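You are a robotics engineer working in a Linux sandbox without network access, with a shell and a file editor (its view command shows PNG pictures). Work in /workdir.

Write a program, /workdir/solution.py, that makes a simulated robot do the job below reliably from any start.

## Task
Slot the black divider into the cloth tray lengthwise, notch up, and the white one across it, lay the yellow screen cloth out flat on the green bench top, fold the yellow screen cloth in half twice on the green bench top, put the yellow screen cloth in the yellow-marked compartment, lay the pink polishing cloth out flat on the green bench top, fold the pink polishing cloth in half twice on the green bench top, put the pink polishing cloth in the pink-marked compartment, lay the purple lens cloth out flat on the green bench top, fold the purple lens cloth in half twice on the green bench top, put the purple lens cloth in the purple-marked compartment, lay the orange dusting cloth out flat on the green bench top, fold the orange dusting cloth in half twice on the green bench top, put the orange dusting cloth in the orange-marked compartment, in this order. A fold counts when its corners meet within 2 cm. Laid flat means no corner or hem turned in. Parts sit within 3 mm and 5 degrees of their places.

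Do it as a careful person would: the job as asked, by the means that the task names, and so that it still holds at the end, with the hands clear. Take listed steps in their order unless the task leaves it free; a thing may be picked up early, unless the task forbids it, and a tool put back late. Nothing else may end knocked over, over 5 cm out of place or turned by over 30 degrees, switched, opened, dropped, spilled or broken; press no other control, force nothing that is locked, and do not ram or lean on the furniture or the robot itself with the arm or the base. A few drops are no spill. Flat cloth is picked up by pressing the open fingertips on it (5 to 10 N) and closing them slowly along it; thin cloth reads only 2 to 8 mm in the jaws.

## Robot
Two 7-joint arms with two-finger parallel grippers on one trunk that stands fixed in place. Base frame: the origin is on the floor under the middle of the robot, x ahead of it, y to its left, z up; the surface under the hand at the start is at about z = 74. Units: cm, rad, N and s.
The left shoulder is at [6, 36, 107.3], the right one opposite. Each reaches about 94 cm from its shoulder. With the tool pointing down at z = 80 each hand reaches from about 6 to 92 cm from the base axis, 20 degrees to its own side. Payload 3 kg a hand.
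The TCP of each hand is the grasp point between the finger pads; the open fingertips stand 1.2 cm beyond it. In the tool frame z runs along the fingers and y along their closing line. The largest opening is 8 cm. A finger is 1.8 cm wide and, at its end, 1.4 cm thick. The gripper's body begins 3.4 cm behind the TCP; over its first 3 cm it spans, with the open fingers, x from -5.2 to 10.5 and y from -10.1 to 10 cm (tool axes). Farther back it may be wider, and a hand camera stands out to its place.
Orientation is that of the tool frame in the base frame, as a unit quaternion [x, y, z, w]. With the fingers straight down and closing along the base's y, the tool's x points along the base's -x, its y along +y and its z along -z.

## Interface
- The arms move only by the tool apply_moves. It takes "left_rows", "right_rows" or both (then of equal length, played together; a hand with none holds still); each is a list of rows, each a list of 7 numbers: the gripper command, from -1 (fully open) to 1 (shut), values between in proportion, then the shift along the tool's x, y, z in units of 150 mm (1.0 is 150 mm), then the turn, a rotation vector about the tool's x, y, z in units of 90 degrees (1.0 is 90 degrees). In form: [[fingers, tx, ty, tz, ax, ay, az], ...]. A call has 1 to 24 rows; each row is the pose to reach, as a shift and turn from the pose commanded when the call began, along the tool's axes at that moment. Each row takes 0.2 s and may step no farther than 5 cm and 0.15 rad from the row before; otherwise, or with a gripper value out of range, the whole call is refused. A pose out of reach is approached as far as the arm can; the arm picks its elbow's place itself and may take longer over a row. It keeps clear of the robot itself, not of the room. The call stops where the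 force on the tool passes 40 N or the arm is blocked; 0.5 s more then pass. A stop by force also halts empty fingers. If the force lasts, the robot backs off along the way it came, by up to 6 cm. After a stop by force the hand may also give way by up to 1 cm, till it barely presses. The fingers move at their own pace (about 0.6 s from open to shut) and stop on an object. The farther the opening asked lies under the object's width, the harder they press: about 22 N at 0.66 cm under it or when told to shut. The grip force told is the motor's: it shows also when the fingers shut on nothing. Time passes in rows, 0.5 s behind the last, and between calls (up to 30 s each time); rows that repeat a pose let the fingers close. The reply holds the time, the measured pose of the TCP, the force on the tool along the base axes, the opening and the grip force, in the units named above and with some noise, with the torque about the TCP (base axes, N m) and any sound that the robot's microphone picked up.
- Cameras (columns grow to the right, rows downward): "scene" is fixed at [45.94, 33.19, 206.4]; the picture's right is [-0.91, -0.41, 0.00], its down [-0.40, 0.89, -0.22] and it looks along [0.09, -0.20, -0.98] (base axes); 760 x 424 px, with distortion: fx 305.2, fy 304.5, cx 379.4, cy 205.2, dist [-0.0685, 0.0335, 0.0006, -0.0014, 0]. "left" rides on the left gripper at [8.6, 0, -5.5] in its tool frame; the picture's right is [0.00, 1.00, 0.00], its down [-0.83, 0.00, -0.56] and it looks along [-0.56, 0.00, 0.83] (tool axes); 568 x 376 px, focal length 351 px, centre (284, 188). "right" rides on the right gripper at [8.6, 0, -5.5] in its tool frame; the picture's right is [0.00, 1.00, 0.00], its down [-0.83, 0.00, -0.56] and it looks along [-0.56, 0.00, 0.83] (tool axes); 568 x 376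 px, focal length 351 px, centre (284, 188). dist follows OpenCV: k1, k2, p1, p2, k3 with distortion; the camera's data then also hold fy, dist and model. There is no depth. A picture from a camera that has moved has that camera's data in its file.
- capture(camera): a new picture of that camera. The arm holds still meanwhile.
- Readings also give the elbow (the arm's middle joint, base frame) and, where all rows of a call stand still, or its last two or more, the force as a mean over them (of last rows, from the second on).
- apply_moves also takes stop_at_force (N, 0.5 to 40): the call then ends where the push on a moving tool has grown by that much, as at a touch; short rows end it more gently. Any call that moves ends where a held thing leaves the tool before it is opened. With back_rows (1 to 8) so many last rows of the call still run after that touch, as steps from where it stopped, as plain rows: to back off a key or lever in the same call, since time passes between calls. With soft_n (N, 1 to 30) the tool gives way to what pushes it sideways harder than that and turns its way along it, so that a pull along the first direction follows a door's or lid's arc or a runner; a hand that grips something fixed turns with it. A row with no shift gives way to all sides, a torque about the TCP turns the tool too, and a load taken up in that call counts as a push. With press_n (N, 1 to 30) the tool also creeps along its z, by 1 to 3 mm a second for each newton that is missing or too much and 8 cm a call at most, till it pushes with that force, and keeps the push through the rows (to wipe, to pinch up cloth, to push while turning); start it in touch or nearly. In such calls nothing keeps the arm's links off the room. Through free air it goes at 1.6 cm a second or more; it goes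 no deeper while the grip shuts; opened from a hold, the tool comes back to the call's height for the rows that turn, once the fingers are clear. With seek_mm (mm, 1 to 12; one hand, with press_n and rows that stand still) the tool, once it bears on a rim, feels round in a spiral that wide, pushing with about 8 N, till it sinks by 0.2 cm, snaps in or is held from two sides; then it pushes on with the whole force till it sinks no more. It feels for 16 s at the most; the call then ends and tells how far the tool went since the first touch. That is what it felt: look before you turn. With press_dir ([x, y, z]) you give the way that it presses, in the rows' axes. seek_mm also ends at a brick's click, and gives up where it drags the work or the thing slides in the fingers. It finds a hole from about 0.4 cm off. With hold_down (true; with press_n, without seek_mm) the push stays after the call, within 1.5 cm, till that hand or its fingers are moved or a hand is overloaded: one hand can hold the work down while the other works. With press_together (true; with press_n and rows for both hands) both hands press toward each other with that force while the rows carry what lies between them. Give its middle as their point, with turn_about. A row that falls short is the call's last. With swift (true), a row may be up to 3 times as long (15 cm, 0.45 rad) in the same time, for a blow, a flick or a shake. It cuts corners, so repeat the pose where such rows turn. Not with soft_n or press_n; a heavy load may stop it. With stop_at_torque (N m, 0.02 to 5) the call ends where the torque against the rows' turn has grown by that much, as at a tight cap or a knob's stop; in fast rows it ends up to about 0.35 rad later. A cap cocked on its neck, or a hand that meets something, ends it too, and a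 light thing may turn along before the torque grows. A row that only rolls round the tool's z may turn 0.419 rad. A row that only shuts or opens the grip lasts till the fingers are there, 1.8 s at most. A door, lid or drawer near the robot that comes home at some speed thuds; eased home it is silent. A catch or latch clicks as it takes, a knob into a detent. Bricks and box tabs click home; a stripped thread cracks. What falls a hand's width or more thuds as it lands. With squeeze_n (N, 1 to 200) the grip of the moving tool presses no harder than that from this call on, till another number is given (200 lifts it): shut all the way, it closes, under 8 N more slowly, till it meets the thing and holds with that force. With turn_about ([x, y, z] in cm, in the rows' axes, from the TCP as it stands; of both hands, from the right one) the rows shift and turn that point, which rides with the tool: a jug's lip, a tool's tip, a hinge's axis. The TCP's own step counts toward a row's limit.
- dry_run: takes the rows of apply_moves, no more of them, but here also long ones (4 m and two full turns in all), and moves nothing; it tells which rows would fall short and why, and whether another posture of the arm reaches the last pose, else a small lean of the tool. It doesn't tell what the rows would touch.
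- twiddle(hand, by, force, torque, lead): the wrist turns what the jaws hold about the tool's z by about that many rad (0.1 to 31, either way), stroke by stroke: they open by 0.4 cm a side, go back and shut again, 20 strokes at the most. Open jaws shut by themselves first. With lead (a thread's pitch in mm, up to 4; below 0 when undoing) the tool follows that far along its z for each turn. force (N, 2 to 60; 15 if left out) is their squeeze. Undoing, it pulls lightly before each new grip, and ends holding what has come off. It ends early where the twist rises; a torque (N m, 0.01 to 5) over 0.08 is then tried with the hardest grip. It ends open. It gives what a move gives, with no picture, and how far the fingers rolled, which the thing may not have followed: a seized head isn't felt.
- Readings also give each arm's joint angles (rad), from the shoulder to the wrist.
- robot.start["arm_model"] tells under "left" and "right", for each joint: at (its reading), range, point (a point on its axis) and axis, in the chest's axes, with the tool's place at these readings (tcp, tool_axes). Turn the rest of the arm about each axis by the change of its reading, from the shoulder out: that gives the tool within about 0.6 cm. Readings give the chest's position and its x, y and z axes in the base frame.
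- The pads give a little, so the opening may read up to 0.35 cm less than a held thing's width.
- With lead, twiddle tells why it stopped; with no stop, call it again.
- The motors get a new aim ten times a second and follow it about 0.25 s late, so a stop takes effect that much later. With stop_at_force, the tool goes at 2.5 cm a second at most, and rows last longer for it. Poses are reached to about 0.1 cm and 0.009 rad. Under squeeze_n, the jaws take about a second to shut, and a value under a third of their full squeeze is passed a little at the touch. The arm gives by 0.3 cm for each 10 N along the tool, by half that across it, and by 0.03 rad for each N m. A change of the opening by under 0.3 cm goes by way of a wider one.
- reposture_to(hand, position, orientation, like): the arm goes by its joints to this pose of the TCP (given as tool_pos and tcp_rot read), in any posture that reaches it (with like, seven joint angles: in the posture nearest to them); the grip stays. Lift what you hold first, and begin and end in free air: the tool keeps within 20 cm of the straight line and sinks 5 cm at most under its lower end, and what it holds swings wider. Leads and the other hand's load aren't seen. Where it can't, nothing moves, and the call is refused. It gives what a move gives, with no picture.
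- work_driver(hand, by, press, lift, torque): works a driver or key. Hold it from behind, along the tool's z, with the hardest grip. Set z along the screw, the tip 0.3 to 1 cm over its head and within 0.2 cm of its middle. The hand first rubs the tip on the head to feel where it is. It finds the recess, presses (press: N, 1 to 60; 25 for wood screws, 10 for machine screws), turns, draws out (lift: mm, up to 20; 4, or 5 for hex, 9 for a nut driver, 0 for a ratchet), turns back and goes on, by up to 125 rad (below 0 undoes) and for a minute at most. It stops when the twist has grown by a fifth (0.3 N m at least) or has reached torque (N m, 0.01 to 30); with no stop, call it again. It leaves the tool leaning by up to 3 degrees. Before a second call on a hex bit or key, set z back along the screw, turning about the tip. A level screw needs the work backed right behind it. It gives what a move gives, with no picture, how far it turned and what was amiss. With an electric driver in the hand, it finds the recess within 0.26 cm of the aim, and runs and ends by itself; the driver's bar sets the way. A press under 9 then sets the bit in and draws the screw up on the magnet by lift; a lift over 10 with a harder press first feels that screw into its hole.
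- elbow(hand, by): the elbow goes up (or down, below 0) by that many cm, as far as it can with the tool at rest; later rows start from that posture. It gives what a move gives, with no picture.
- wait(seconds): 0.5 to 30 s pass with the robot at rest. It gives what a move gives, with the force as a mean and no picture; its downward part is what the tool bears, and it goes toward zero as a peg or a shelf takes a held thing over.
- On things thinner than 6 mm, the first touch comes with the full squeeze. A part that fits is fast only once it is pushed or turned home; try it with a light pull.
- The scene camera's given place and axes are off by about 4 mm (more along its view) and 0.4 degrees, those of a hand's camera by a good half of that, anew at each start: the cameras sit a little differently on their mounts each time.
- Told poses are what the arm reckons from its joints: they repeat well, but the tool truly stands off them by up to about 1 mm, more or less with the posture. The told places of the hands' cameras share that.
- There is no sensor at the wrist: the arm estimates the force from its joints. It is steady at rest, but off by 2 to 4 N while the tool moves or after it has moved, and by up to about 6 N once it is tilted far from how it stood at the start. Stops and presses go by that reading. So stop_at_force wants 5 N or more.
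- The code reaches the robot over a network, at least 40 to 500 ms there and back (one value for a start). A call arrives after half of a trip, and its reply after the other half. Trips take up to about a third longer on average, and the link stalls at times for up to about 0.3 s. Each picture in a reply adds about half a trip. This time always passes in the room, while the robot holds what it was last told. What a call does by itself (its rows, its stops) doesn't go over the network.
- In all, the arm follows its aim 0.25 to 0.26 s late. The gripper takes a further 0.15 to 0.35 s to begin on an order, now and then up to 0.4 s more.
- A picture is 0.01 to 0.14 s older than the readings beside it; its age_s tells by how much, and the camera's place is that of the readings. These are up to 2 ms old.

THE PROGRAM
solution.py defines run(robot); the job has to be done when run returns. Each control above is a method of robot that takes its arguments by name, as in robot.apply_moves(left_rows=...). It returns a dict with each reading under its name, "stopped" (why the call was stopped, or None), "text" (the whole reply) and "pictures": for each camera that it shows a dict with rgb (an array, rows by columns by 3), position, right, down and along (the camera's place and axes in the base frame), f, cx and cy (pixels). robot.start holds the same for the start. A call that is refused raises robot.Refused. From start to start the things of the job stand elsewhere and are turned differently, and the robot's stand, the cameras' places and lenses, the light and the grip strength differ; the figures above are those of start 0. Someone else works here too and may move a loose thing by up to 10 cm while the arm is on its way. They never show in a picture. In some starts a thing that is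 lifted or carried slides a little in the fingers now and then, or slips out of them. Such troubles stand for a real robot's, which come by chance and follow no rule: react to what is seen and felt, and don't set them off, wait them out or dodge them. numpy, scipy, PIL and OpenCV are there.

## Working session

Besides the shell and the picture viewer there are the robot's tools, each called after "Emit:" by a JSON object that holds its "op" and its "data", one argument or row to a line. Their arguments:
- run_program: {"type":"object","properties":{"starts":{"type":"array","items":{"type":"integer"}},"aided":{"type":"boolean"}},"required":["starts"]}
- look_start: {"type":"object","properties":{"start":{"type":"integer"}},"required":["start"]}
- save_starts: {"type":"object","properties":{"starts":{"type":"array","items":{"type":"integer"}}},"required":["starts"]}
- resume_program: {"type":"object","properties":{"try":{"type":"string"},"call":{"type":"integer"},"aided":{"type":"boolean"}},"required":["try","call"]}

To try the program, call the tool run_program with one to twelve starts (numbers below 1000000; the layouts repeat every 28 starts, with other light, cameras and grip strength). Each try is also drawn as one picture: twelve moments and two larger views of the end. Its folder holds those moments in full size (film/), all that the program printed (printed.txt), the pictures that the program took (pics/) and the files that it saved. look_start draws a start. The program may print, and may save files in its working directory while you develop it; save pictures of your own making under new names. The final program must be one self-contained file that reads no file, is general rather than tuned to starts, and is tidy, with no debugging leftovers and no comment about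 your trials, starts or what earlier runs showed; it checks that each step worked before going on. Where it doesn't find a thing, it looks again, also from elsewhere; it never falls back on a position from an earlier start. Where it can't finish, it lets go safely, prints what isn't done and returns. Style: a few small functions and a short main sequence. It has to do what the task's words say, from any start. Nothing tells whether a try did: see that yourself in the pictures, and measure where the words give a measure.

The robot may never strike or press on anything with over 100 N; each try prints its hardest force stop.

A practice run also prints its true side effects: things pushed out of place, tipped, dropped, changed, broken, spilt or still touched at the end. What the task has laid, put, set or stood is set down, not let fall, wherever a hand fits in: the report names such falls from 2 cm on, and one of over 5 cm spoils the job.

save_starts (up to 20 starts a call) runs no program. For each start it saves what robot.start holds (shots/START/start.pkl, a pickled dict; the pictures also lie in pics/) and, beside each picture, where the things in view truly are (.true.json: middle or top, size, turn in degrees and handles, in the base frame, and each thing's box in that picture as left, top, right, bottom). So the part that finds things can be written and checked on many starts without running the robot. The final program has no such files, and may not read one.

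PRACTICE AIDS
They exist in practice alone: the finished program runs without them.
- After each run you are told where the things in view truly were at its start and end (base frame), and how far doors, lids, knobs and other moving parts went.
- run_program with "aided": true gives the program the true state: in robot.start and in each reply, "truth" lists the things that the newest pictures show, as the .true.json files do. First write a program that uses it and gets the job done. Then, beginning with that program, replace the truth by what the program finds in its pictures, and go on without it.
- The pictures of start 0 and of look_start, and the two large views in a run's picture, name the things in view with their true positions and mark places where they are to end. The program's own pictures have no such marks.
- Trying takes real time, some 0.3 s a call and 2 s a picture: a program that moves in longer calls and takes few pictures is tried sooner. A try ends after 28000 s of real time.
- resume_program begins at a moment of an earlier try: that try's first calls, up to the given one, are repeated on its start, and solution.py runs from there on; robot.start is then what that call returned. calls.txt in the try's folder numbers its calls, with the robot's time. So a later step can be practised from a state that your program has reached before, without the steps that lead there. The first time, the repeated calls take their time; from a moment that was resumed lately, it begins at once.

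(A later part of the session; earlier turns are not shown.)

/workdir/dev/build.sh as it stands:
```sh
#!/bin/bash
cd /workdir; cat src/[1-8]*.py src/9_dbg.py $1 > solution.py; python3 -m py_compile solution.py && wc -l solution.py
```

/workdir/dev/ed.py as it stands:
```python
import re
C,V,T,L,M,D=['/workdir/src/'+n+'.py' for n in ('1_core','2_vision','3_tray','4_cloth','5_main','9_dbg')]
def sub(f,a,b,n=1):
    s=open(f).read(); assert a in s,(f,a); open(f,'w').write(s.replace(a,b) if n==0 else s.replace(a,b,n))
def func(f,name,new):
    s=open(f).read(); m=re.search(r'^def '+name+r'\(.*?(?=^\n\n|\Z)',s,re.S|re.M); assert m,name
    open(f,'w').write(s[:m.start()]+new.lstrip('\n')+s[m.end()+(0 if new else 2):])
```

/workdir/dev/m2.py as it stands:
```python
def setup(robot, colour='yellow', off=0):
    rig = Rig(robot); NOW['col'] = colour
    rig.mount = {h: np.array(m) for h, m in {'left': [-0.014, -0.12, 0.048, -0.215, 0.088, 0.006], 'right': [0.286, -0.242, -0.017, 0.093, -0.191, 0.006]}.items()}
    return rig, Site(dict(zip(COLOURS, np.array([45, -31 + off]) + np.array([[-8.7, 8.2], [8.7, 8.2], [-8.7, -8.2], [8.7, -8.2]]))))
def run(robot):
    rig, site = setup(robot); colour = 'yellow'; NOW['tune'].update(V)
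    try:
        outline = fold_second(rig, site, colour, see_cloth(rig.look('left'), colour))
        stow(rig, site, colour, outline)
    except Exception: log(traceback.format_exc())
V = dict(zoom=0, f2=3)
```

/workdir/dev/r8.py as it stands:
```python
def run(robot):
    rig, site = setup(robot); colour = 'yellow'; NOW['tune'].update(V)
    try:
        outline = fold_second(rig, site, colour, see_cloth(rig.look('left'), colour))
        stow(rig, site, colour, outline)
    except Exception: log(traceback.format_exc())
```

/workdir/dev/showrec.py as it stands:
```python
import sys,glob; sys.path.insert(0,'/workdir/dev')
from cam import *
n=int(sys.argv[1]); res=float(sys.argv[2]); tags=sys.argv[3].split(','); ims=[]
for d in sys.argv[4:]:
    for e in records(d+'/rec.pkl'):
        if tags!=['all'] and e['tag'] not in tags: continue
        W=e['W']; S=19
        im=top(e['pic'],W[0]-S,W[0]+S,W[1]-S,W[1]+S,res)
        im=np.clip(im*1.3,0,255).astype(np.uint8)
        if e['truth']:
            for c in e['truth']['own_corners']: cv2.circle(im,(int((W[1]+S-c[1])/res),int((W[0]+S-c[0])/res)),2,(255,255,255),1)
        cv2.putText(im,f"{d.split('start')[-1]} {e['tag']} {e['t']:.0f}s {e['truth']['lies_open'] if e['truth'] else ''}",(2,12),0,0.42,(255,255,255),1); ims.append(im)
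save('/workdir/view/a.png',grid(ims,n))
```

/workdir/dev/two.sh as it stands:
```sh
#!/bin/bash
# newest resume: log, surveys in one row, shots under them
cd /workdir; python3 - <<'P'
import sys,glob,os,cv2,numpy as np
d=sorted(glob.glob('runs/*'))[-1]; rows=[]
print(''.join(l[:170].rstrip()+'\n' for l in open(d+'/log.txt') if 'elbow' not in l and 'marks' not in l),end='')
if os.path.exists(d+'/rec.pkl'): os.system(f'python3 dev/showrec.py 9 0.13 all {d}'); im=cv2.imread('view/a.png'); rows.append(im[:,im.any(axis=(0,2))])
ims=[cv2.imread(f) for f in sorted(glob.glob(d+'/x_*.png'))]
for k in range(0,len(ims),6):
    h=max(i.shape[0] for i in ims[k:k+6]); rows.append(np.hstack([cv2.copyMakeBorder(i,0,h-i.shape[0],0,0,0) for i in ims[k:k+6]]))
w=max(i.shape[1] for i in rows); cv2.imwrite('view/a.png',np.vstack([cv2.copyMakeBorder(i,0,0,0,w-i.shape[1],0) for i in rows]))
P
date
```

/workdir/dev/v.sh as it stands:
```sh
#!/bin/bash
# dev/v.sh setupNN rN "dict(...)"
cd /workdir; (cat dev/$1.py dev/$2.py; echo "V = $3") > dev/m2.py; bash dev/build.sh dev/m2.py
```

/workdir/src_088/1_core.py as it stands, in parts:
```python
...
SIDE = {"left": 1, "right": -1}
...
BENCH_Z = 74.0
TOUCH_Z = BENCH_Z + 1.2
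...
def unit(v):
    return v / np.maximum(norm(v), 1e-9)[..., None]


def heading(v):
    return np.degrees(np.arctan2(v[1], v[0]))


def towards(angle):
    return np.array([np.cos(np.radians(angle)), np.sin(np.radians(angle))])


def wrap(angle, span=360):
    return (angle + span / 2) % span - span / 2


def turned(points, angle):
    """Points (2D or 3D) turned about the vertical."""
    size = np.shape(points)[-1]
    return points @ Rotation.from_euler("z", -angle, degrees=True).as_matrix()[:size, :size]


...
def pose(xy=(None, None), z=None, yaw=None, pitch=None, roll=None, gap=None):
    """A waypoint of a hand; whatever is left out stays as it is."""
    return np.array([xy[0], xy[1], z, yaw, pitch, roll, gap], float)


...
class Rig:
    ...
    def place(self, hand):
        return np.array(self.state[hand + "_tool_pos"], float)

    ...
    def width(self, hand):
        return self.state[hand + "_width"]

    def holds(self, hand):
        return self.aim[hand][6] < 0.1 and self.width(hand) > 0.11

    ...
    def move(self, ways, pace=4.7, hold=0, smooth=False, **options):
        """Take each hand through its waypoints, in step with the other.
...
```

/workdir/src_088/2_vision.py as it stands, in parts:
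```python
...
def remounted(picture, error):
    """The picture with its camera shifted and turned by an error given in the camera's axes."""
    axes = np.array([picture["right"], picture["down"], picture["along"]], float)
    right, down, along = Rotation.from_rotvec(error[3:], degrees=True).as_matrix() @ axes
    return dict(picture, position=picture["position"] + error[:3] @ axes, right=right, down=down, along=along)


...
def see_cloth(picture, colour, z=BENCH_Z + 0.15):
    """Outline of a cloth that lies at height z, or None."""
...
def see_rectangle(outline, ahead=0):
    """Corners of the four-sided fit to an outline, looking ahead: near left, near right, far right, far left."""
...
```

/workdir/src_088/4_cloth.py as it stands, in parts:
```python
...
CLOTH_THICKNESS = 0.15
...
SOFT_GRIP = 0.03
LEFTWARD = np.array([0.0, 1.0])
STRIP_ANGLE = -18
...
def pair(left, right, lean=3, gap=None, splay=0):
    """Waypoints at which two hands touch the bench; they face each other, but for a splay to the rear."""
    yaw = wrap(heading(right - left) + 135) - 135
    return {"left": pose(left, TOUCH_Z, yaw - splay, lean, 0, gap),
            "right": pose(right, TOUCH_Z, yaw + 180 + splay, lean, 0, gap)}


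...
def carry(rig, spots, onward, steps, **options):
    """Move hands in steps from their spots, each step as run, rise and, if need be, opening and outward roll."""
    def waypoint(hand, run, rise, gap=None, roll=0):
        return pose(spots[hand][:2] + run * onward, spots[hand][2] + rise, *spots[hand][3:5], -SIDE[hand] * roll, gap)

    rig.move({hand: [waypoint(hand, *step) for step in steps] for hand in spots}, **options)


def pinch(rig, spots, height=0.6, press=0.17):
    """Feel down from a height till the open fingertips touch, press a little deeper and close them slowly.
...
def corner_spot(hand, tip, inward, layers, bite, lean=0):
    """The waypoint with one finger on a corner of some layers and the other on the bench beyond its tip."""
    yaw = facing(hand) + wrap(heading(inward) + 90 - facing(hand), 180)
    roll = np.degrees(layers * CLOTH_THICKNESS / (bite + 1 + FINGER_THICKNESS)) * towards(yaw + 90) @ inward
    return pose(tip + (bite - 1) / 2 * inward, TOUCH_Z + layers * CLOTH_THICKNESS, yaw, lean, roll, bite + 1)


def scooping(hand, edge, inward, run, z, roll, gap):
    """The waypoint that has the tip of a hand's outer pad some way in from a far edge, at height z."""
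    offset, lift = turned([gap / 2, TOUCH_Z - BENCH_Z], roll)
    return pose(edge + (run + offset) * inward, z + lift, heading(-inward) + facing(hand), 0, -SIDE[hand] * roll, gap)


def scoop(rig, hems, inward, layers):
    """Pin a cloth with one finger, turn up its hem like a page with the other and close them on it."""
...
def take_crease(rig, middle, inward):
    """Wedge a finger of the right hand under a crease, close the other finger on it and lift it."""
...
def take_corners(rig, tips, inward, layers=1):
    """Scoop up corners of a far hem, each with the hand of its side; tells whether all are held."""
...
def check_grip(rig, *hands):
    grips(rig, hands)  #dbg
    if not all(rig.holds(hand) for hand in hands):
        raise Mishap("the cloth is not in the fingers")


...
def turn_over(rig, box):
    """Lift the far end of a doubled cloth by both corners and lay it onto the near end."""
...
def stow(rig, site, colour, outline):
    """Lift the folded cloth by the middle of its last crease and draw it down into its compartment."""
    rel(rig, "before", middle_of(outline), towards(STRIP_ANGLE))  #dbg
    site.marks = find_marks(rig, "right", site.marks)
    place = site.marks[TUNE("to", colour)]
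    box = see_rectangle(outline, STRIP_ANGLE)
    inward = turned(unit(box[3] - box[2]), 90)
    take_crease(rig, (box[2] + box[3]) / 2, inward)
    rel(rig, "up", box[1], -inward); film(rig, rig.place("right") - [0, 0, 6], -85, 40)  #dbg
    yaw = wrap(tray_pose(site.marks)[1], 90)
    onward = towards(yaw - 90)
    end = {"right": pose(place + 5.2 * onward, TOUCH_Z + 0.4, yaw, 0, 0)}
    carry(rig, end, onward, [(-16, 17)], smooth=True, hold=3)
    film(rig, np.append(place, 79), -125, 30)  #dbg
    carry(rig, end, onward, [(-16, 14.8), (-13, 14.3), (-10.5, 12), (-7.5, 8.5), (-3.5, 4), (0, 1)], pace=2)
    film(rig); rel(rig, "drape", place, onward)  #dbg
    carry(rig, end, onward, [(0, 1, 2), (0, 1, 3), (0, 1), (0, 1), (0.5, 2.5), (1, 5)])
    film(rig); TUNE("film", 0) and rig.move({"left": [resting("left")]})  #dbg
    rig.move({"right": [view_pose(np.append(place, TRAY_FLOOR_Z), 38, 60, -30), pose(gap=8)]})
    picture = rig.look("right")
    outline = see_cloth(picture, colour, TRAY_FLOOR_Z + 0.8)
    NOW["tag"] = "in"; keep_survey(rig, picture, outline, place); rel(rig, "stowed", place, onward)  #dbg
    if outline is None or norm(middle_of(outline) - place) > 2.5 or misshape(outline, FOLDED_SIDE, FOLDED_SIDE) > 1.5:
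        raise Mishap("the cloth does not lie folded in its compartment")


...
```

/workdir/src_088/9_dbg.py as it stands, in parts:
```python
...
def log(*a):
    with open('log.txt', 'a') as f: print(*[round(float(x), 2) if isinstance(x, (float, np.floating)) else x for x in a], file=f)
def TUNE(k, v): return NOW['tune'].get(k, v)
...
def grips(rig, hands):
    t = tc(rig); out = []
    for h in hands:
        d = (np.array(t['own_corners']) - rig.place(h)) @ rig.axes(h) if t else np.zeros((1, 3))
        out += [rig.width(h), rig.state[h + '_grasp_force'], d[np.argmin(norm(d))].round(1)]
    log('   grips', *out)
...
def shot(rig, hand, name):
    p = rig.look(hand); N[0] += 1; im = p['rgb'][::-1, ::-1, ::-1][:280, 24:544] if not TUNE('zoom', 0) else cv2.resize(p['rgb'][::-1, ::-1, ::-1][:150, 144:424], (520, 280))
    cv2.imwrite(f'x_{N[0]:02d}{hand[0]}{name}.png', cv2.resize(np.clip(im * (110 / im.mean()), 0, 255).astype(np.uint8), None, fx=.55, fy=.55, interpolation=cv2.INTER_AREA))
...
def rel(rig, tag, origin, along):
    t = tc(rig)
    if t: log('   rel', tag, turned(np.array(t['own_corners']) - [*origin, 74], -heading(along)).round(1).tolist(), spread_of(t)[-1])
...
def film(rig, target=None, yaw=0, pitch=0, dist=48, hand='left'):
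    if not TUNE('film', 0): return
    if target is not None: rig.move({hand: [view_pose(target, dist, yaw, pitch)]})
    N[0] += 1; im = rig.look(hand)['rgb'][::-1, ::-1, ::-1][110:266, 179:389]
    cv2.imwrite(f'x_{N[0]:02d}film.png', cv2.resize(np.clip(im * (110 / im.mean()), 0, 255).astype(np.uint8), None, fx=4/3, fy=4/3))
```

View /workdir/view/a.png

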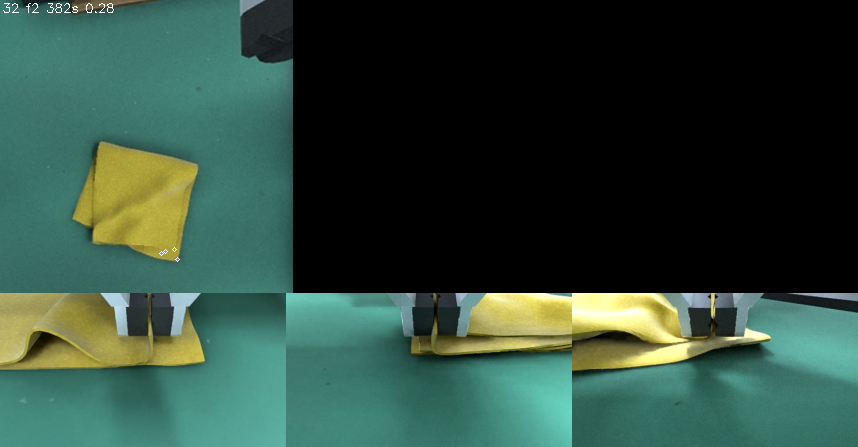

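```bash
cd /workdir; python3 - <<'P' && bash dev/v.sh setup32 r8 "dict(zoom=0, f2=3)"
exec(open('dev/ed.py').read())
func(L,'scoop','''def scoop(rig, edges, inward, steps):
    """Pin a cloth with one finger, turn up its edge like a page with the other and close them on it.

    Each step gives the outer pad's run and its rise over the height first felt, the roll and the opening.
    """
    def way(hand, *steps):
        return [scooping(hand, edges[hand], inward, run, floor[hand] + rise, *rest) for run, rise, *rest in steps]

    floor, (start, _, *stance) = dict.fromkeys(edges, BENCH_Z), steps[0]
    rig.move({hand: way(hand, *((start, rise, *stance) for rise in (8, 3, 1.2, 0.7))) for hand in edges})
    for hand in edges:
        rig.move({hand: [pose(z=TOUCH_Z - 0.3)]}, pace=0.08, stop_at_force=5)
        floor[hand] += rig.place(hand)[2] - way(hand, (0, 0.05, *stance))[0][2]
    rig.move({hand: way(hand, *steps) for hand in edges}, pace=0.18, hold=2)
    log("   scoop", rig.state["t"], {h: (round(float(floor[h]), 2), rig.width(h)) for h in edges})  #dbg
''')
func(L,'take_crease','''def take_crease(rig, middle, inward):
    """Scoop up the crease of a folded cloth with the right hand and lift it."""
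    scoop(rig, {"right": middle}, inward,
          [(-1.5, -0.1, 3, 7), (0.8, -0.1, 4.5, 4.7), (1.6, 1.15, -10, 3.9), (2.4, 2.1, 10, 3.9), (4.5, 3.2, 20, SOFT_GRIP)])
    shot(rig, "right", "crease")  #dbg
    rig.move({"right": [scooping("right", middle, inward, run, BENCH_Z + rise, roll, SOFT_GRIP)
                        for run, rise, roll in ((5, 8, 15), (6, 17.5, 0))]}, pace=1.5)
    check_grip(rig, "right")
''')
func(L,'take_corners','''def take_corners(rig, tips, inward, layers=1):
    """Scoop up corners of a far hem, each with the hand of its side; tells whether all are held."""
    roll = TUNE("roll", 1.9) * layers
    steps = [(-1.1, -0.1, roll, 3.6), (0.3, -0.1, 1.3 * roll, 2.2), (0.8, 0.2 + layers * CLOTH_THICKNESS, -8, 1.8),
             (1.3, 0.8, -2, 1.8), (2.3, 0.8, 0, 1.2), (3.5, 1.2, 0, SOFT_GRIP)]
    for deeper in (0, 0.6):
        hems = {hand: tip + 1.5 * turned(inward, 90 * SIDE[hand]) + deeper * inward
                for hand, tip in tips.items() if not rig.holds(hand)}
        if hems:
            scoop(rig, hems, inward, steps)
    grips(rig, tips)  #dbg
    return all(rig.holds(hand) for hand in tips)
''')
func(L,'turn_over','''def turn_over(rig, box):
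    """Lift the far end of a doubled cloth by both corners and lay it onto the near end."""
    along, across = unit(box[2] + box[3] - box[0] - box[1]), unit(box[3] - box[2])
    rig.move({"left": [pose(box[3] + 12 * LEFTWARD, BENCH_Z + 20, pitch=0)]})
    rel(rig, "strip", box[2], along)  #dbg
    if take_corners(rig, {"right": box[2]}, -along, 2):
        rel(rig, "scooped", box[2], along); shot(rig, "right", "scoop")  #dbg
        rig.move({"right": [pose(box[2] - 1.7 * along + 1.1 * across, TOUCH_Z + 1.2, heading(across), 24, 0)]}, pace=1)
        take_corners(rig, {"left": box[3] - 0.2 * along}, -along, 2)
        shot(rig, "left", "scoop")  #dbg
    check_grip(rig, *SIDE)
    start = np.array([rig.place(hand)[:2] for hand in SIDE])
    end = box[:2] + turned(np.array([[1.4, -1.2], [1.4, 1.2]]), heading(along))
    arc = [(pair(*(start + share * (end - start)), lean=22), rise)
           for share, rise in ((0, 2), (0.1, 5), (0.3, 7.5), (0.55, 8), (0.8, 5.5), (0.95, 2.3), (1, 1.1))]
    rig.move({hand: [spots[hand] + [0, 0, rise, 0, 0, 0, 0] for spots, rise in arc] for hand in SIDE}, pace=2)
    grips(rig, SIDE); rel(rig, "land", box[1], along); shot(rig, "right", "land"); shot(rig, "left", "land")  #dbg
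    carry(rig, arc[-1][0], -along, [(gap / 2 - 0.5, 1.1, gap) for gap in range(1, 6)] + [(2.5, 1.1), (6, 1.1), (6, 6)], pace=1.2)
''')
P
```

```text
1222 solution.py
```

Emit:
{"op": "resume_program", "data": {
  "try": "046_start32",
  "call": 134,
  "aided": true
}}

```text
start 32: the program ran to its end; ended at 378 s after 18 calls; force stops 0; side effects: none; picture: runs/090_start32/film.png
truly, at the start (base frame, cm): black divider middle [68.6, 5.7, 76.5], turned -80.0 degrees; white divider middle [73.8, 6.6, 76.5], turned -80.0 degrees; yellow screen cloth middle [35.2, 27.4, 75.7], its own corners [[38.9, 26.5, 74.1], [34.3, 35.1, 74.1], [31.3, 21.8, 74.6], [36.6, 16.1, 74.2]], 22% lying open; green bench top top [63.0, 2.5, 74.0], turned 90.0 degrees; yellow-marked compartment top [36.3, -22.8, 74.4], turned -90.0 degrees; pink polishing cloth middle [37.8, 51.6, 75.8], its own corners [[39.9, 44.9, 74.1], [32.3, 53.0, 74.1], [33.4, 63.5, 74.1], [42.4, 48.2, 74.2]], 38% lying open; pink-marked compartment top [53.7, -22.8, 74.4], turned -90.0 degrees; purple lens cloth middle [59.2, 52.7, 75.5], its own corners [[61.9, 57.5, 74.1], [56.0, 63.1, 74.1], [49.4, 58.6, 75.8], [58.7, 49.1, 74.1]], 38% lying open; purple-marked compartment top [36.3, -39.2, 74.4], turned -90.0 degrees; orange dusting cloth middle [64.5, 19.1, 77.4], its own corners [[62.5, 12.9, 74.9], [57.1, 19.4, 74.1], [61.9, 18.4, 78.7], [74.6, 16.9, 77.0]], 23% lying open; orange-marked compartment top [53.7, -39.2, 74.4], turned -90.0 degrees; divider stand middle [71.2, 6.1, 75.0], turned -80.0 degrees; cloth tray middle [45.0, -31.0, 76.0], turned -90.0 degrees
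truly, at the end (base frame, cm): black divider middle [68.6, 5.9, 76.5], turned -80.0 degrees; white divider middle [73.8, 6.6, 76.5], turned -80.0 degrees; yellow screen cloth middle [41.9, 8.2, 74.5], its own corners [[34.3, 3.9, 75.1], [46.3, 8.3, 75.3], [34.1, 5.1, 74.1], [34.3, 4.7, 74.4]], 27% lying open; green bench top top [63.0, 2.5, 74.0], turned 90.0 degrees; yellow-marked compartment top [36.3, -22.8, 74.4], turned -90.0 degrees; pink polishing cloth middle [37.8, 51.6, 75.8], its own corners [[39.9, 44.9, 74.1], [32.3, 53.0, 74.1], [33.4, 63.5, 74.1], [42.4, 48.2, 74.2]], 38% lying open; pink-marked compartment top [53.7, -22.8, 74.4], turned -90.0 degrees; purple lens cloth middle [59.2, 52.7, 75.5], its own corners [[61.9, 57.5, 74.1], [56.0, 63.1, 74.1], [49.4, 58.6, 75.8], [58.7, 49.1, 74.1]], 38% lying open; purple-marked compartment top [36.3, -39.2, 74.4], turned -90.0 degrees; orange dusting cloth middle [84.3, 33.4, 76.1], its own corners [[79.6, 31.6, 74.1], [77.7, 32.6, 74.1], [78.4, 37.2, 74.2], [85.6, 31.7, 74.1]], 25% lying open; orange-marked compartment top [53.7, -39.2, 74.4], turned -90.0 degrees; cloth tray middle [45.0, -31.0, 76.0], turned -90.0 degrees; divider stand middle [71.2, 6.1, 75.0], turned -80.0 degrees
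```

```bash
cd /workdir && bash dev/two.sh
```

```text
   rel strip [[-0.1, 0.0, 0.4], [-0.6, 0.1, 0.1], [-25.8, 0.8, 0.1], [-25.3, 0.2, 0.9]] 25.7
   scoop 353.9 {'right': (74.01, 0.18)}
   grips 0.18 28.2 [ 1.5 -0.   0.5]
   rel scooped [[-3.5, 0.0, 1.9], [-0.6, 0.1, 0.2], [-25.8, 0.8, 0.1], [-25.1, 0.2, 0.9]] 25.2
   scoop 365.5 {'left': (74.08, 0.23)}
   grips 0.23 28.2 [-11.    2.2   1.2]
   grips 0.23 28.2 [-11.    2.2   1.2] 0.18 27.8 [ 1.4 -0.   0.6]
   grips 0.23 28.3 [-3.3  9.4  1.8] 0.18 28.0 [ 1.4 -0.   0.6]
   rel land [[1.4, 0.2, 1.3], [11.3, 6.8, 1.9], [-0.0, 0.7, 0.1], [0.4, 0.5, 0.7]] 13.0
Traceback (most recent call last):
  File "solution.py", line 1219, in run
    outline = fold_second(rig, site, colour, see_cloth(rig.look('left'), colour))
  File "solution.py", line 1046, in fold_second
    match_corners(rig, colour, *corner_of(box, 1))
    ~~~~~~~~~~~~~^^^^^^^^^^^^^^^^^^^^^^^^^^^^^^^^^
  File "solution.py", line 1032, in match_corners
    near, top = top_corner(rig, colour, near, inward)
                ~~~~~~~~~~^^^^^^^^^^^^^^^^^^^^^^^^^^^
  File "solution.py", line 1025, in top_corner
    raise Mishap("the top layer is turned back")
<run_path>.Mishap: the top layer is turned back

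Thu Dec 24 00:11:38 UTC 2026
```

View /workdir/view/a.png

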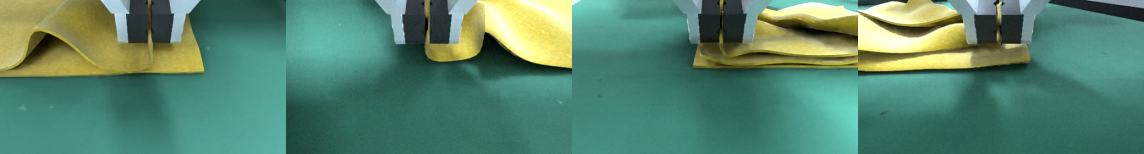

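```bash
cd /workdir; python3 - <<'P' && bash dev/v.sh setup32 r8 "dict(zoom=0, f2=3)"
exec(open('dev/ed.py').read())
sub(L,'''    roll = TUNE("roll", 1.9) * layers
    steps = [(-1.1, -0.1, roll, 3.6), (0.3, -0.1, 1.3 * roll, 2.2), (0.8, 0.2 + layers * CLOTH_THICKNESS, -8, 1.8),
             (1.3, 0.8, -2, 1.8), (2.3, 0.8, 0, 1.2), (3.5, 1.2, 0, SOFT_GRIP)]
''','''    roll, drag = TUNE("roll", 1.9) * layers, TUNE("drag", 1.6) * (layers - 1)  # the drag brings the hems of two layers level
    steps = [(-1.1, -0.1, roll, 3.6), (0, -0.1, 1.2 * roll, 2.5)]
    steps += [(drag + run, *rest) for run, *rest in (
        (0.35, -0.1, 1.3 * roll, 2.15), (0.8, 0.2 + layers * CLOTH_THICKNESS, -8, 1.8),
        (1.3, 0.8, -2, 1.8), (2.3, 0.8, 0, 1.2), (3.5, 1.2, 0, SOFT_GRIP))]
''')
P
```

```text
1224 solution.py
```

Emit:
{"op": "resume_program", "data": {
  "try": "046_start32",
  "call": 134,
  "aided": true
}}

```text
start 32: the program ran to its end; ended at 417 s after 36 calls; force stops 0; side effects: none; picture: runs/091_start32/film.png
truly, at the start (base frame, cm): black divider middle [68.6, 5.7, 76.5], turned -80.0 degrees; white divider middle [73.8, 6.6, 76.5], turned -80.0 degrees; yellow screen cloth middle [35.2, 27.4, 75.7], its own corners [[38.9, 26.5, 74.1], [34.3, 35.1, 74.1], [31.3, 21.8, 74.6], [36.6, 16.1, 74.2]], 22% lying open; green bench top top [63.0, 2.5, 74.0], turned 90.0 degrees; yellow-marked compartment top [36.3, -22.8, 74.4], turned -90.0 degrees; pink polishing cloth middle [37.8, 51.6, 75.8], its own corners [[39.9, 44.9, 74.1], [32.3, 53.0, 74.1], [33.4, 63.5, 74.1], [42.4, 48.2, 74.2]], 38% lying open; pink-marked compartment top [53.7, -22.8, 74.4], turned -90.0 degrees; purple lens cloth middle [59.2, 52.7, 75.5], its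 own corners [[61.9, 57.5, 74.1], [56.0, 63.1, 74.1], [49.4, 58.6, 75.8], [58.7, 49.1, 74.1]], 38% lying open; purple-marked compartment top [36.3, -39.2, 74.4], turned -90.0 degrees; orange dusting cloth middle [64.5, 19.1, 77.4], its own corners [[62.5, 12.9, 74.9], [57.1, 19.4, 74.1], [61.9, 18.4, 78.7], [74.6, 16.9, 77.0]], 23% lying open; orange-marked compartment top [53.7, -39.2, 74.4], turned -90.0 degrees; divider stand middle [71.2, 6.1, 75.0], turned -80.0 degrees; cloth tray middle [45.0, -31.0, 76.0], turned -90.0 degrees
truly, at the end (base frame, cm): black divider middle [68.6, 6.1, 76.5], turned -80.0 degrees; white divider middle [73.8, 6.6, 76.5], turned -80.0 degrees; yellow screen cloth middle [42.2, 7.7, 74.8], its own corners [[33.1, 6.8, 74.7], [35.2, 5.0, 75.2], [34.6, 4.7, 74.1], [36.1, 4.1, 74.4]], 27% lying open; green bench top top [63.0, 2.5, 74.0], turned 90.0 degrees; yellow-marked compartment top [36.3, -22.8, 74.4], turned -90.0 degrees; pink polishing cloth middle [37.8, 51.6, 75.8], its own corners [[39.9, 44.9, 74.1], [32.3, 53.0, 74.1], [33.4, 63.5, 74.1], [42.4, 48.2, 74.2]], 38% lying open; pink-marked compartment top [53.7, -22.8, 74.4], turned -90.0 degrees; purple lens cloth middle [59.2, 52.7, 75.5], its own corners [[61.9, 57.5, 74.1], [56.0, 63.1, 74.1], [49.4, 58.6, 75.8], [58.7, 49.1, 74.1]], 38% lying open; purple-marked compartment top [36.3, -39.2, 74.4], turned -90.0 degrees; orange dusting cloth middle [84.3, 33.4, 76.1], its own corners [[79.6, 31.6, 74.1], [77.7, 32.6, 74.1], [78.4, 37.2, 74.2], [85.6, 31.7, 74.1]], 25% lying open; orange-marked compartment top [53.7, -39.2, 74.4], turned -90.0 degrees; divider stand middle [71.2, 6.1, 75.0], turned -80.0 degrees; cloth tray middle [45.0, -31.0, 76.0], turned -90.0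 degrees
```

```bash
cd /workdir && bash dev/two.sh
```

```text
   rel strip [[-0.1, 0.0, 0.4], [-0.6, 0.1, 0.1], [-25.8, 0.8, 0.1], [-25.3, 0.2, 0.9]] 25.7
   scoop 356.3 {'right': (74.0, 0.26)}
   grips 0.26 20.8 [ 1.7 -0.1  0.6]
   rel scooped [[-5.1, -0.3, 2.4], [-5.0, -0.2, 1.8], [-25.8, 0.8, 0.1], [-25.2, 0.2, 0.9]] 20.9
   scoop 371.8 {'left': (74.09, 0.0)}
   scoop 384.6 {'left': (74.09, 0.21)}
   grips 0.21 0.0 [-11.    4.5   1.3]
   grips 0.21 0.0 [-11.    4.5   1.3] 0.26 20.7 [ 1.6 -0.   0.7]
   grips 0.0 22.4 [-9.2 -0.7  6.3] 0.26 20.8 [ 1.6 -0.1  0.7]
   rel land [[1.4, -0.3, 1.7], [1.5, 0.0, 1.3], [0.6, 0.5, 0.1], [2.1, -0.3, 0.2]] 2.0
   rel top [-0.34 -0.5 ] [[-0.2, -0.4, 0.7], [2.4, -1.3, 1.3], [2.2, -0.8, 0.1], [3.7, -1.5, 0.3]] 4.1
   rel top [-0.43 -0.55] [[-0.5, -0.4, 0.8], [2.0, -1.5, 1.1], [1.8, -1.4, 0.1], [3.4, -1.8, 0.3]] 4.2
Traceback (most recent call last):
  File "solution.py", line 1221, in run
    outline = fold_second(rig, site, colour, see_cloth(rig.look('left'), colour))
  File "solution.py", line 1048, in fold_second
    match_corners(rig, colour, *corner_of(box, 1))
    ~~~~~~~~~~~~~^^^^^^^^^^^^^^^^^^^^^^^^^^^^^^^^^
  File "solution.py", line 1034, in match_corners
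    near, top = top_corner(rig, colour, near, inward)
                ~~~~~~~~~~^^^^^^^^^^^^^^^^^^^^^^^^^^^
  File "solution.py", line 1027, in top_corner
    raise Mishap("the top layer is turned back")
<run_path>.Mishap: the top layer is turned back

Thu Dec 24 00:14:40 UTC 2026
```

View /workdir/view/a.png

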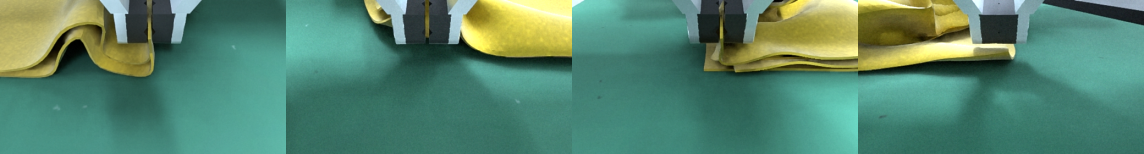

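```bash
cd /workdir; cat > dev/r18.py <<'E'
def turn_over(rig, box):
    along, across = unit(box[2] + box[3] - box[0] - box[1]), unit(box[3] - box[2]); inset = V['inset']
    rig.move({"left": [pose(box[3] + 22 * LEFTWARD, BENCH_Z + 20, pitch=0)]})
    take_corners(rig, {"right": box[2] + (inset - 1.5) * across}, -along, 2)
    rel(rig, "scooped", box[2], along); shot(rig, "right", "scoop")
    film(rig, np.append(box.mean(0), 77), -100, 20, 45)
    check_grip(rig, "right")
    end = {"right": pose(box[1] + inset * unit(box[0] - box[1]) + 1.2 * along, TOUCH_Z, heading(box[0] - box[1]), 0, 0)}
    carry(rig, end, -along, [(-18, 5), (-15, 7.5), (-10, 8)], pace=2); film(rig)
    carry(rig, end, -along, [(-4.5, 5.5), (-1.1, 2.3), (0, 1.1)], pace=2); film(rig)
    grips(rig, ["right"]); rel(rig, "land", box[1], along); shot(rig, "right", "land")
    carry(rig, end, -along, [(gap / 2 - 0.5, 1.1, gap) for gap in range(1, 6)] + [(2.5, 1.1), (6, 1.1), (6, 6)], pace=1.2); film(rig)
E
cat dev/r8.py >> dev/r18.py; bash dev/v.sh setup32 r18 "dict(film=1, f2=3, inset=5)"
```

```text
1236 solution.py
```

Emit:
{"op": "resume_program", "data": {
  "try": "046_start32",
  "call": 134,
  "aided": true
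}}

```text
start 32: the program ran to its end; ended at 372 s after 13 calls; force stops 0; side effects: none; picture: runs/092_start32/film.png
truly, at the start (base frame, cm): black divider middle [68.6, 5.7, 76.5], turned -80.0 degrees; white divider middle [73.8, 6.6, 76.5], turned -80.0 degrees; yellow screen cloth middle [35.2, 27.4, 75.7], its own corners [[38.9, 26.5, 74.1], [34.3, 35.1, 74.1], [31.3, 21.8, 74.6], [36.6, 16.1, 74.2]], 22% lying open; green bench top top [63.0, 2.5, 74.0], turned 90.0 degrees; yellow-marked compartment top [36.3, -22.8, 74.4], turned -90.0 degrees; pink polishing cloth middle [37.8, 51.6, 75.8], its own corners [[39.9, 44.9, 74.1], [32.3, 53.0, 74.1], [33.4, 63.5, 74.1], [42.4, 48.2, 74.2]], 38% lying open; pink-marked compartment top [53.7, -22.8, 74.4], turned -90.0 degrees; purple lens cloth middle [59.2, 52.7, 75.5], its own corners [[61.9, 57.5, 74.1], [56.0, 63.1, 74.1], [49.4, 58.6, 75.8], [58.7, 49.1, 74.1]], 38% lying open; purple-marked compartment top [36.3, -39.2, 74.4], turned -90.0 degrees; orange dusting cloth middle [64.5, 19.1, 77.4], its own corners [[62.5, 12.9, 74.9], [57.1, 19.4, 74.1], [61.9, 18.4, 78.7], [74.6, 16.9, 77.0]], 23% lying open; orange-marked compartment top [53.7, -39.2, 74.4], turned -90.0 degrees; divider stand middle [71.2, 6.1, 75.0], turned -80.0 degrees; cloth tray middle [45.0, -31.0, 76.0], turned -90.0 degrees
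truly, at the end (base frame, cm): black divider middle [68.6, 5.7, 76.5], turned -80.0 degrees; white divider middle [73.8, 6.6, 76.5], turned -80.0 degrees; yellow screen cloth middle [47.3, 6.4, 74.5], its own corners [[55.1, -2.3, 74.3], [56.7, -2.0, 74.6], [34.1, 5.1, 74.1], [34.5, 4.5, 74.9]], 47% lying open; green bench top top [63.0, 2.5, 74.0], turned 90.0 degrees; pink polishing cloth middle [37.8, 51.6, 75.8], its own corners [[39.9, 44.9, 74.1], [32.3, 53.0, 74.1], [33.4, 63.5, 74.1], [42.4, 48.2, 74.2]], 38% lying open; pink-marked compartment top [53.7, -22.8, 74.4], turned -90.0 degrees; purple lens cloth middle [59.2, 52.7, 75.5], its own corners [[61.9, 57.5, 74.1], [56.0, 63.1, 74.1], [49.4, 58.6, 75.8], [58.7, 49.1, 74.1]], 38% lying open; purple-marked compartment top [36.3, -39.2, 74.4], turned -90.0 degrees; orange dusting cloth middle [84.3, 33.4, 76.1], its own corners [[79.6, 31.6, 74.1], [77.7, 32.6, 74.1], [78.4, 37.2, 74.2], [85.6, 31.7, 74.1]], 25% lying open; orange-marked compartment top [53.7, -39.2, 74.4], turned -90.0 degrees; divider stand middle [71.2, 6.1, 75.0], turned -80.0 degrees; cloth tray middle [45.0, -31.0, 76.0], turned -90.0 degrees
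```

```bash
cd /workdir && bash dev/two.sh
```

```text
   scoop 357.2 {'right': (73.98, 0.0)}
   scoop 370.4 {'right': (74.0, 0.0)}
   grips 0.0 22.0 [ 5.  -2.2  2.1]
   rel scooped [[-3.6, -0.1, 0.3], [-2.1, 0.7, 0.6], [-25.8, 0.8, 0.1], [-25.2, 0.3, 0.9]] 23.7
   grips 0.0 22.2 [ 5.1 -2.2  2. ]
Traceback (most recent call last):
  File "solution.py", line 1233, in run
    outline = fold_second(rig, site, colour, see_cloth(rig.look('left'), colour))
  File "solution.py", line 1046, in fold_second
    turn_over(rig, box)
    ~~~~~~~~~^^^^^^^^^^
  File "solution.py", line 1224, in turn_over
    check_grip(rig, "right")
    ~~~~~~~~~~^^^^^^^^^^^^^^
  File "solution.py", line 689, in check_grip
    raise Mishap("the cloth is not in the fingers")
<run_path>.Mishap: the cloth is not in the fingers

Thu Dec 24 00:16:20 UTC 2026
```

View /workdir/view/a.png

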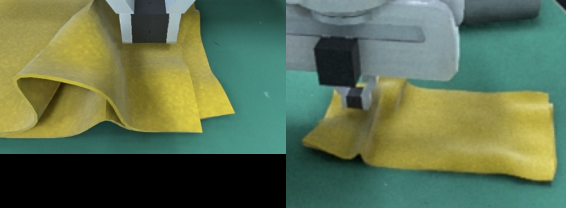

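```bash
cd /workdir && ls runs/092_start32/pics | head; cat > dev/q1.py <<'E'
import json,sys,glob
src=''.join(open(f'/workdir/src/{n}.py').read() for n in ('1_core','2_vision','3_tray','4_cloth','5_main','9_dbg')); exec(src)
def load(f):
    p=json.load(open(f[:-4]+'.json')); p={k:(np.array(v) if isinstance(v,list) else v) for k,v in p.items()}; p['rgb']=cv2.imread(f)[:,:,::-1]; return p
E
python3 - <<'P'
exec(open('/workdir/dev/q1.py').read())
f=sorted(glob.glob('runs/092_start32/pics/*left.png')); print(f)
p=remounted(load(f[-2]),np.array([-0.014, -0.12, 0.048, -0.215, 0.088, 0.006]))
o=see_cloth(p,'yellow'); box=see_rectangle(o,STRIP_ANGLE); ac=unit(box[3]-box[2]); al=turned(ac,-90)
u,v=(o-box[2])@ac,(o-box[2])@al
print(p['position'],box,[round(float(v[(abs(u-k)<.3)&(v>-3)].mean()),2) for k in range(1,13)])
cv2.imwrite('view/a.png',cv2.resize(p['rgb'][60:320,120:440,::-1],None,fx=2,fy=2))
P
```

```text
171_left.json
171_left.png
182_right.json
182_right.png
184_left.json
184_left.png
['runs/092_start32/pics/171_left.png', 'runs/092_start32/pics/184_left.png']
[ 48.14  11.58 118.78] [[38.33 16.12]
 [33.89  4.41]
 [58.52 -3.27]
 [62.    8.83]] [-0.02, 0.01, 0.01, -0.02, -0.04, -0.01, 0.05, 0.02, 0.02, -0.01, -0.03, -0.11]
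```

View /workdir/view/a.png

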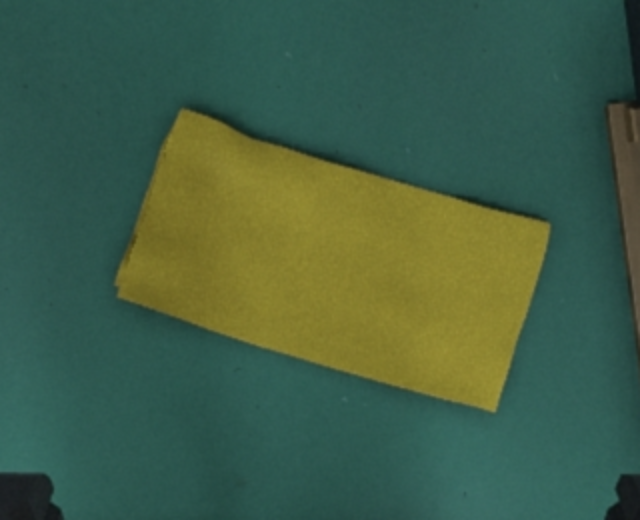

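```bash
cd /workdir; python3 - <<'P' && bash dev/v.sh setup32 r8 "dict(zoom=0, f2=3)"
exec(open('dev/ed.py').read())
func(L,'take_corners','''def take_corners(rig, tips, inward, layers=1):
    """Scoop up corners of a far hem, each with the hand of its side; tells whether all are held."""
    roll, drag = TUNE("roll", 1.75) * layers, TUNE("drag", 1.4) * (layers - 1)  # the drag brings the hems of two layers level
    steps = [(-1.1, -0.1, roll, 3.6), (-0.3, -0.1, roll, 2.8)]
    steps += [(drag + run, *rest) for run, *rest in (
        (-0.3, -0.1, roll, 2.8), (0.4, -0.1, 1.25 * roll, 2.1), (0.85, 0.2 + layers * CLOTH_THICKNESS, -8, 1.7),
        (1.3, 0.8, -2, 1.7), (2.3, 0.8, 0, 1.2), (3.5, 1.2, 0, SOFT_GRIP))]
    for deeper in (0, 0.6):
        hems = {hand: tip + 1.5 * turned(inward, 90 * SIDE[hand]) + deeper * inward
                for hand, tip in tips.items() if not rig.holds(hand)}
        if hems:
            scoop(rig, hems, inward, steps)
    grips(rig, tips)  #dbg
    return all(rig.holds(hand) for hand in tips)
''')
func(L,'turn_over','''def turn_over(rig, box):
    """Lift the far end of a doubled cloth by both corners and lay it onto the near end."""
    along, across = unit(box[2] + box[3] - box[0] - box[1]), unit(box[3] - box[2])
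    rig.move({"left": [pose(box[3] + 12 * LEFTWARD, BENCH_Z + 20, pitch=0)]})
    rel(rig, "strip", box[2], along)  #dbg
    if take_corners(rig, {"right": box[2]}, -along, 2):
        rel(rig, "scooped", box[2], along); shot(rig, "right", "scoop")  #dbg
        rig.move({"right": [pose(box[2] - 1.7 * along + 1.1 * across, TOUCH_Z + 1.6, heading(across), 24, 0)]}, pace=1)
        pinch(rig, {"left": corner_spot("left", box[3] - 0.7 * across, turned(-along, 10), 1.6, 2.6, lean=5)}, 0.7, 0.12)
        shot(rig, "left", "scoop")  #dbg
    check_grip(rig, *SIDE)
    start = np.array([rig.place(hand)[:2] for hand in SIDE])
    end = box[:2] + turned(np.array([[3.1, -0.9], [1.2, 1.2]]), heading(along))
    arc = [(pair(*(start + share * (end - start)), lean=22), rise)
           for share, rise in ((0, 2), (0.1, 5), (0.3, 7.5), (0.55, 8), (0.8, 5.5), (0.95, 2.3), (1, 1.1))]
    rig.move({hand: [spots[hand] + [0, 0, rise, 0, 0, 0, 0] for spots, rise in arc] for hand in SIDE}, pace=2)
    grips(rig, SIDE); rel(rig, "land", box[1], along); shot(rig, "right", "land"); shot(rig, "left", "land")  #dbg
    carry(rig, arc[-1][0], -along, [(gap / 2 - 0.5, 1.1, gap) for gap in range(1, 6)] + [(2.5, 1.1), (6, 1.1), (6, 6)], pace=1.2)
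''')
P
```

```text
1224 solution.py
```

Emit:
{"op": "resume_program", "data": {
  "try": "046_start32",
  "call": 134,
  "aided": true
}}

```text
start 32: the program ran to its end; ended at 419 s after 36 calls; force stops 0; side effects: none; picture: runs/093_start32/film.png
truly, at the start (base frame, cm): black divider middle [68.6, 5.7, 76.5], turned -80.0 degrees; white divider middle [73.8, 6.6, 76.5], turned -80.0 degrees; yellow screen cloth middle [35.2, 27.4, 75.7], its own corners [[38.9, 26.5, 74.1], [34.3, 35.1, 74.1], [31.3, 21.8, 74.6], [36.6, 16.1, 74.2]], 22% lying open; green bench top top [63.0, 2.5, 74.0], turned 90.0 degrees; yellow-marked compartment top [36.3, -22.8, 74.4], turned -90.0 degrees; pink polishing cloth middle [37.8, 51.6, 75.8], its own corners [[39.9, 44.9, 74.1], [32.3, 53.0, 74.1], [33.4, 63.5, 74.1], [42.4, 48.2, 74.2]], 38% lying open; pink-marked compartment top [53.7, -22.8, 74.4], turned -90.0 degrees; purple lens cloth middle [59.2, 52.7, 75.5], its own corners [[61.9, 57.5, 74.1], [56.0, 63.1, 74.1], [49.4, 58.6, 75.8], [58.7, 49.1, 74.1]], 38% lying open; purple-marked compartment top [36.3, -39.2, 74.4], turned -90.0 degrees; orange dusting cloth middle [64.5, 19.1, 77.4], its own corners [[62.5, 12.9, 74.9], [57.1, 19.4, 74.1], [61.9, 18.4, 78.7], [74.6, 16.9, 77.0]], 23% lying open; orange-marked compartment top [53.7, -39.2, 74.4], turned -90.0 degrees; divider stand middle [71.2, 6.1, 75.0], turned -80.0 degrees; cloth tray middle [45.0, -31.0, 76.0], turned -90.0 degrees
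truly, at the end (base frame, cm): black divider middle [68.7, 5.7, 76.5], turned -80.0 degrees; white divider middle [73.7, 6.6, 76.5], turned -80.0 degrees; yellow screen cloth middle [36.5, -22.8, 74.9], its own corners [[32.3, -15.3, 75.3], [31.0, -16.9, 75.3], [30.8, -16.8, 74.5], [32.9, -15.3, 74.7]], 28% lying open; green bench top top [63.0, 2.5, 74.0], turned 90.0 degrees; yellow-marked compartment top [36.3, -22.8, 74.4], turned -90.0 degrees; pink polishing cloth middle [37.8, 51.6, 75.8], its own corners [[39.9, 44.9, 74.1], [32.3, 53.0, 74.1], [33.4, 63.5, 74.1], [42.4, 48.2, 74.2]], 38% lying open; pink-marked compartment top [53.7, -22.8, 74.4], turned -90.0 degrees; purple lens cloth middle [59.2, 52.7, 75.5], its own corners [[61.9, 57.5, 74.1], [56.0, 63.1, 74.1], [49.4, 58.6, 75.8], [58.7, 49.1, 74.1]], 38% lying open; purple-marked compartment top [36.3, -39.2, 74.4], turned -90.0 degrees; orange dusting cloth middle [84.3, 33.4, 76.1], its own corners [[79.6, 31.6, 74.1], [77.7, 32.6, 74.1], [78.4, 37.2, 74.2], [85.6, 31.7, 74.1]], 25% lying open; orange-marked compartment top [53.7, -39.2, 74.4], turned -90.0 degrees; cloth tray middle [45.0, -31.0, 76.0], turned -90.0 degrees
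```

```bash
cd /workdir && bash dev/two.sh
```

```text
   rel strip [[-0.1, 0.0, 0.4], [-0.6, 0.1, 0.1], [-25.8, 0.8, 0.1], [-25.3, 0.2, 0.9]] 25.7
   scoop 356.6 {'right': (73.99, 0.29)}
   grips 0.29 11.4 [ 1.3 -0.1 -0.4]
   rel scooped [[-4.9, 0.0, 2.9], [-4.8, 0.3, 2.8], [-25.8, 0.8, 0.1], [-25.2, 0.3, 0.9]] 21.2
   pinch 366.3 0 [75.47] [(5.8, 0.21)]
   grips 0.21 26.1 [-11.7  -1.2   0.3] 0.29 11.0 [ 1.3 -0.1 -0.4]
   grips 0.21 25.9 [-9.9 -0.   6.4] 0.31 11.9 [ 1.3 -0.1 -0.4]
   rel land [[0.8, -0.3, 2.3], [1.0, -0.1, 2.3], [0.7, 0.3, 0.1], [1.2, -0.1, 0.2]] 2.3
   rel top [-0.34 -0.5 ] [[-0.2, -0.3, 0.5], [0.9, -1.0, 0.7], [1.5, 0.0, 0.1], [2.0, -0.3, 0.2]] 2.1
 survey yellow f2 t 386.3 area 166 (0.27, 76.0) [0.6 1.3 1.3 1.3 1.8 2.1]
  shape [12.75 13.2  12.94 12.83] blunt 0.69 ragged 0.53
   rel before [[-6.5, -6.2, 0.5], [-5.5, -6.9, 0.7], [-4.9, -5.9, 0.1], [-4.4, -6.3, 0.2]] 2.1
   scoop 402.9 {'right': (73.99, 0.31)}
   grips 0.31 7.2 [ 5.6  0.2 12.2]
   rel up [[7.1, 1.6, 4.9], [7.0, 0.7, 6.6], [9.2, 1.0, 6.3], [8.2, 2.2, 4.9]] 2.6
   rel drape [[-7.5, -4.0, 1.4], [-5.9, -5.2, 1.3], [-5.9, -5.5, 0.5], [-7.5, -3.3, 0.6]] 2.7
 survey yellow in t 418.8 area 163 (0.28, 77.6) [0.8 0.8 2.1 2.3 2.6 2.6]
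   rel stowed [[-7.4, -4.0, 1.3], [-5.8, -5.3, 1.3], [-5.9, -5.5, 0.5], [-7.4, -3.4, 0.7]] 2.6
  shape [13.48 12.48 12.64 12.62] blunt 1.33 ragged 1.11
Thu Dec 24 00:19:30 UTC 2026
```

View /workdir/view/a.png

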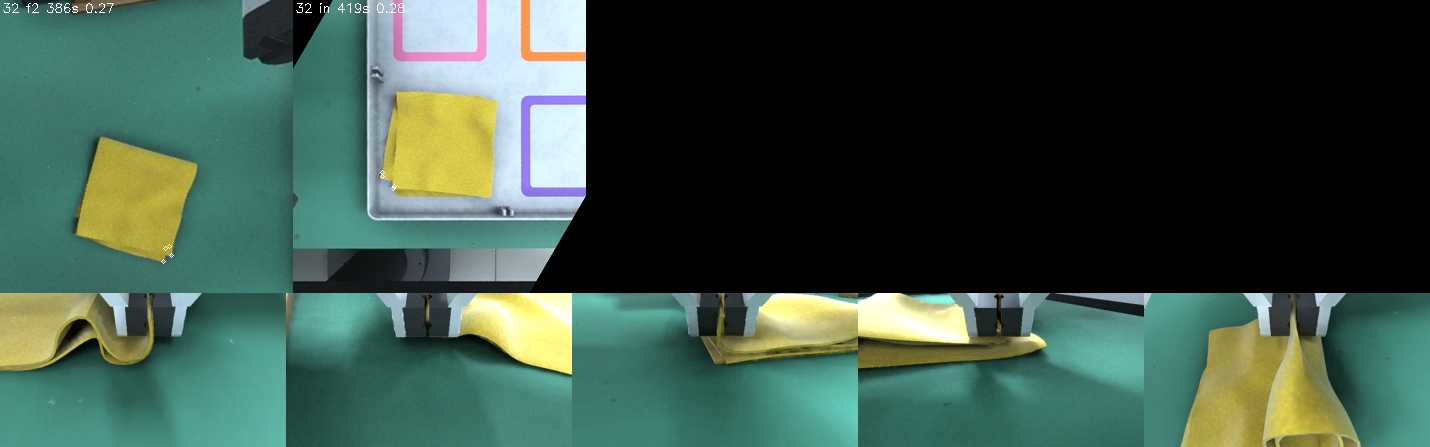

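```bash
cd /workdir; cat dev/r11.py; python3 - <<'P' && bash dev/v.sh setup32 r11 "dict(zoom=0, film=1)"
exec(open('dev/ed.py').read())
func(L,'scooping','''def scooping(hand, edge, inward, run, z, roll, gap):
    """The waypoint that has the tip of a hand's outer pad some way in from a cloth's edge, at height z."""
    yaw = wrap(heading(inward) + 90 + 58 * SIDE[hand], 180) - 58 * SIDE[hand]
    offset, lift = turned([gap / 2, TOUCH_Z - BENCH_Z], roll)
    return pose(edge + (run + offset) * inward, z + lift, yaw, 0, roll * towards(yaw + 90) @ inward, gap)
''')
sub(L,'''    inward = turned(unit(box[3] - box[2]), 90)
    take_crease(rig, (box[2] + box[3]) / 2, inward)
''','''    inward = turned(unit(box[0] - box[3]), 90)
    take_crease(rig, (box[0] + box[3]) / 2, inward)
''')
sub(L,'onward = towards(yaw - 90)','onward = towards(yaw + 90)')
sub(L,'[[3.1, -0.9], [1.2, 1.2]]','[[4.2, -0.9], [2.6, 1.4]]')
P
```

```text
def run(robot):
    rig, site = setup(robot); colour = 'yellow'; NOW['tune'].update(V)
    try:
        stow(rig, site, colour, see_cloth(rig.look('left'), colour))
    except Exception: log(traceback.format_exc().split('\n')[-4:])
1224 solution.py
```

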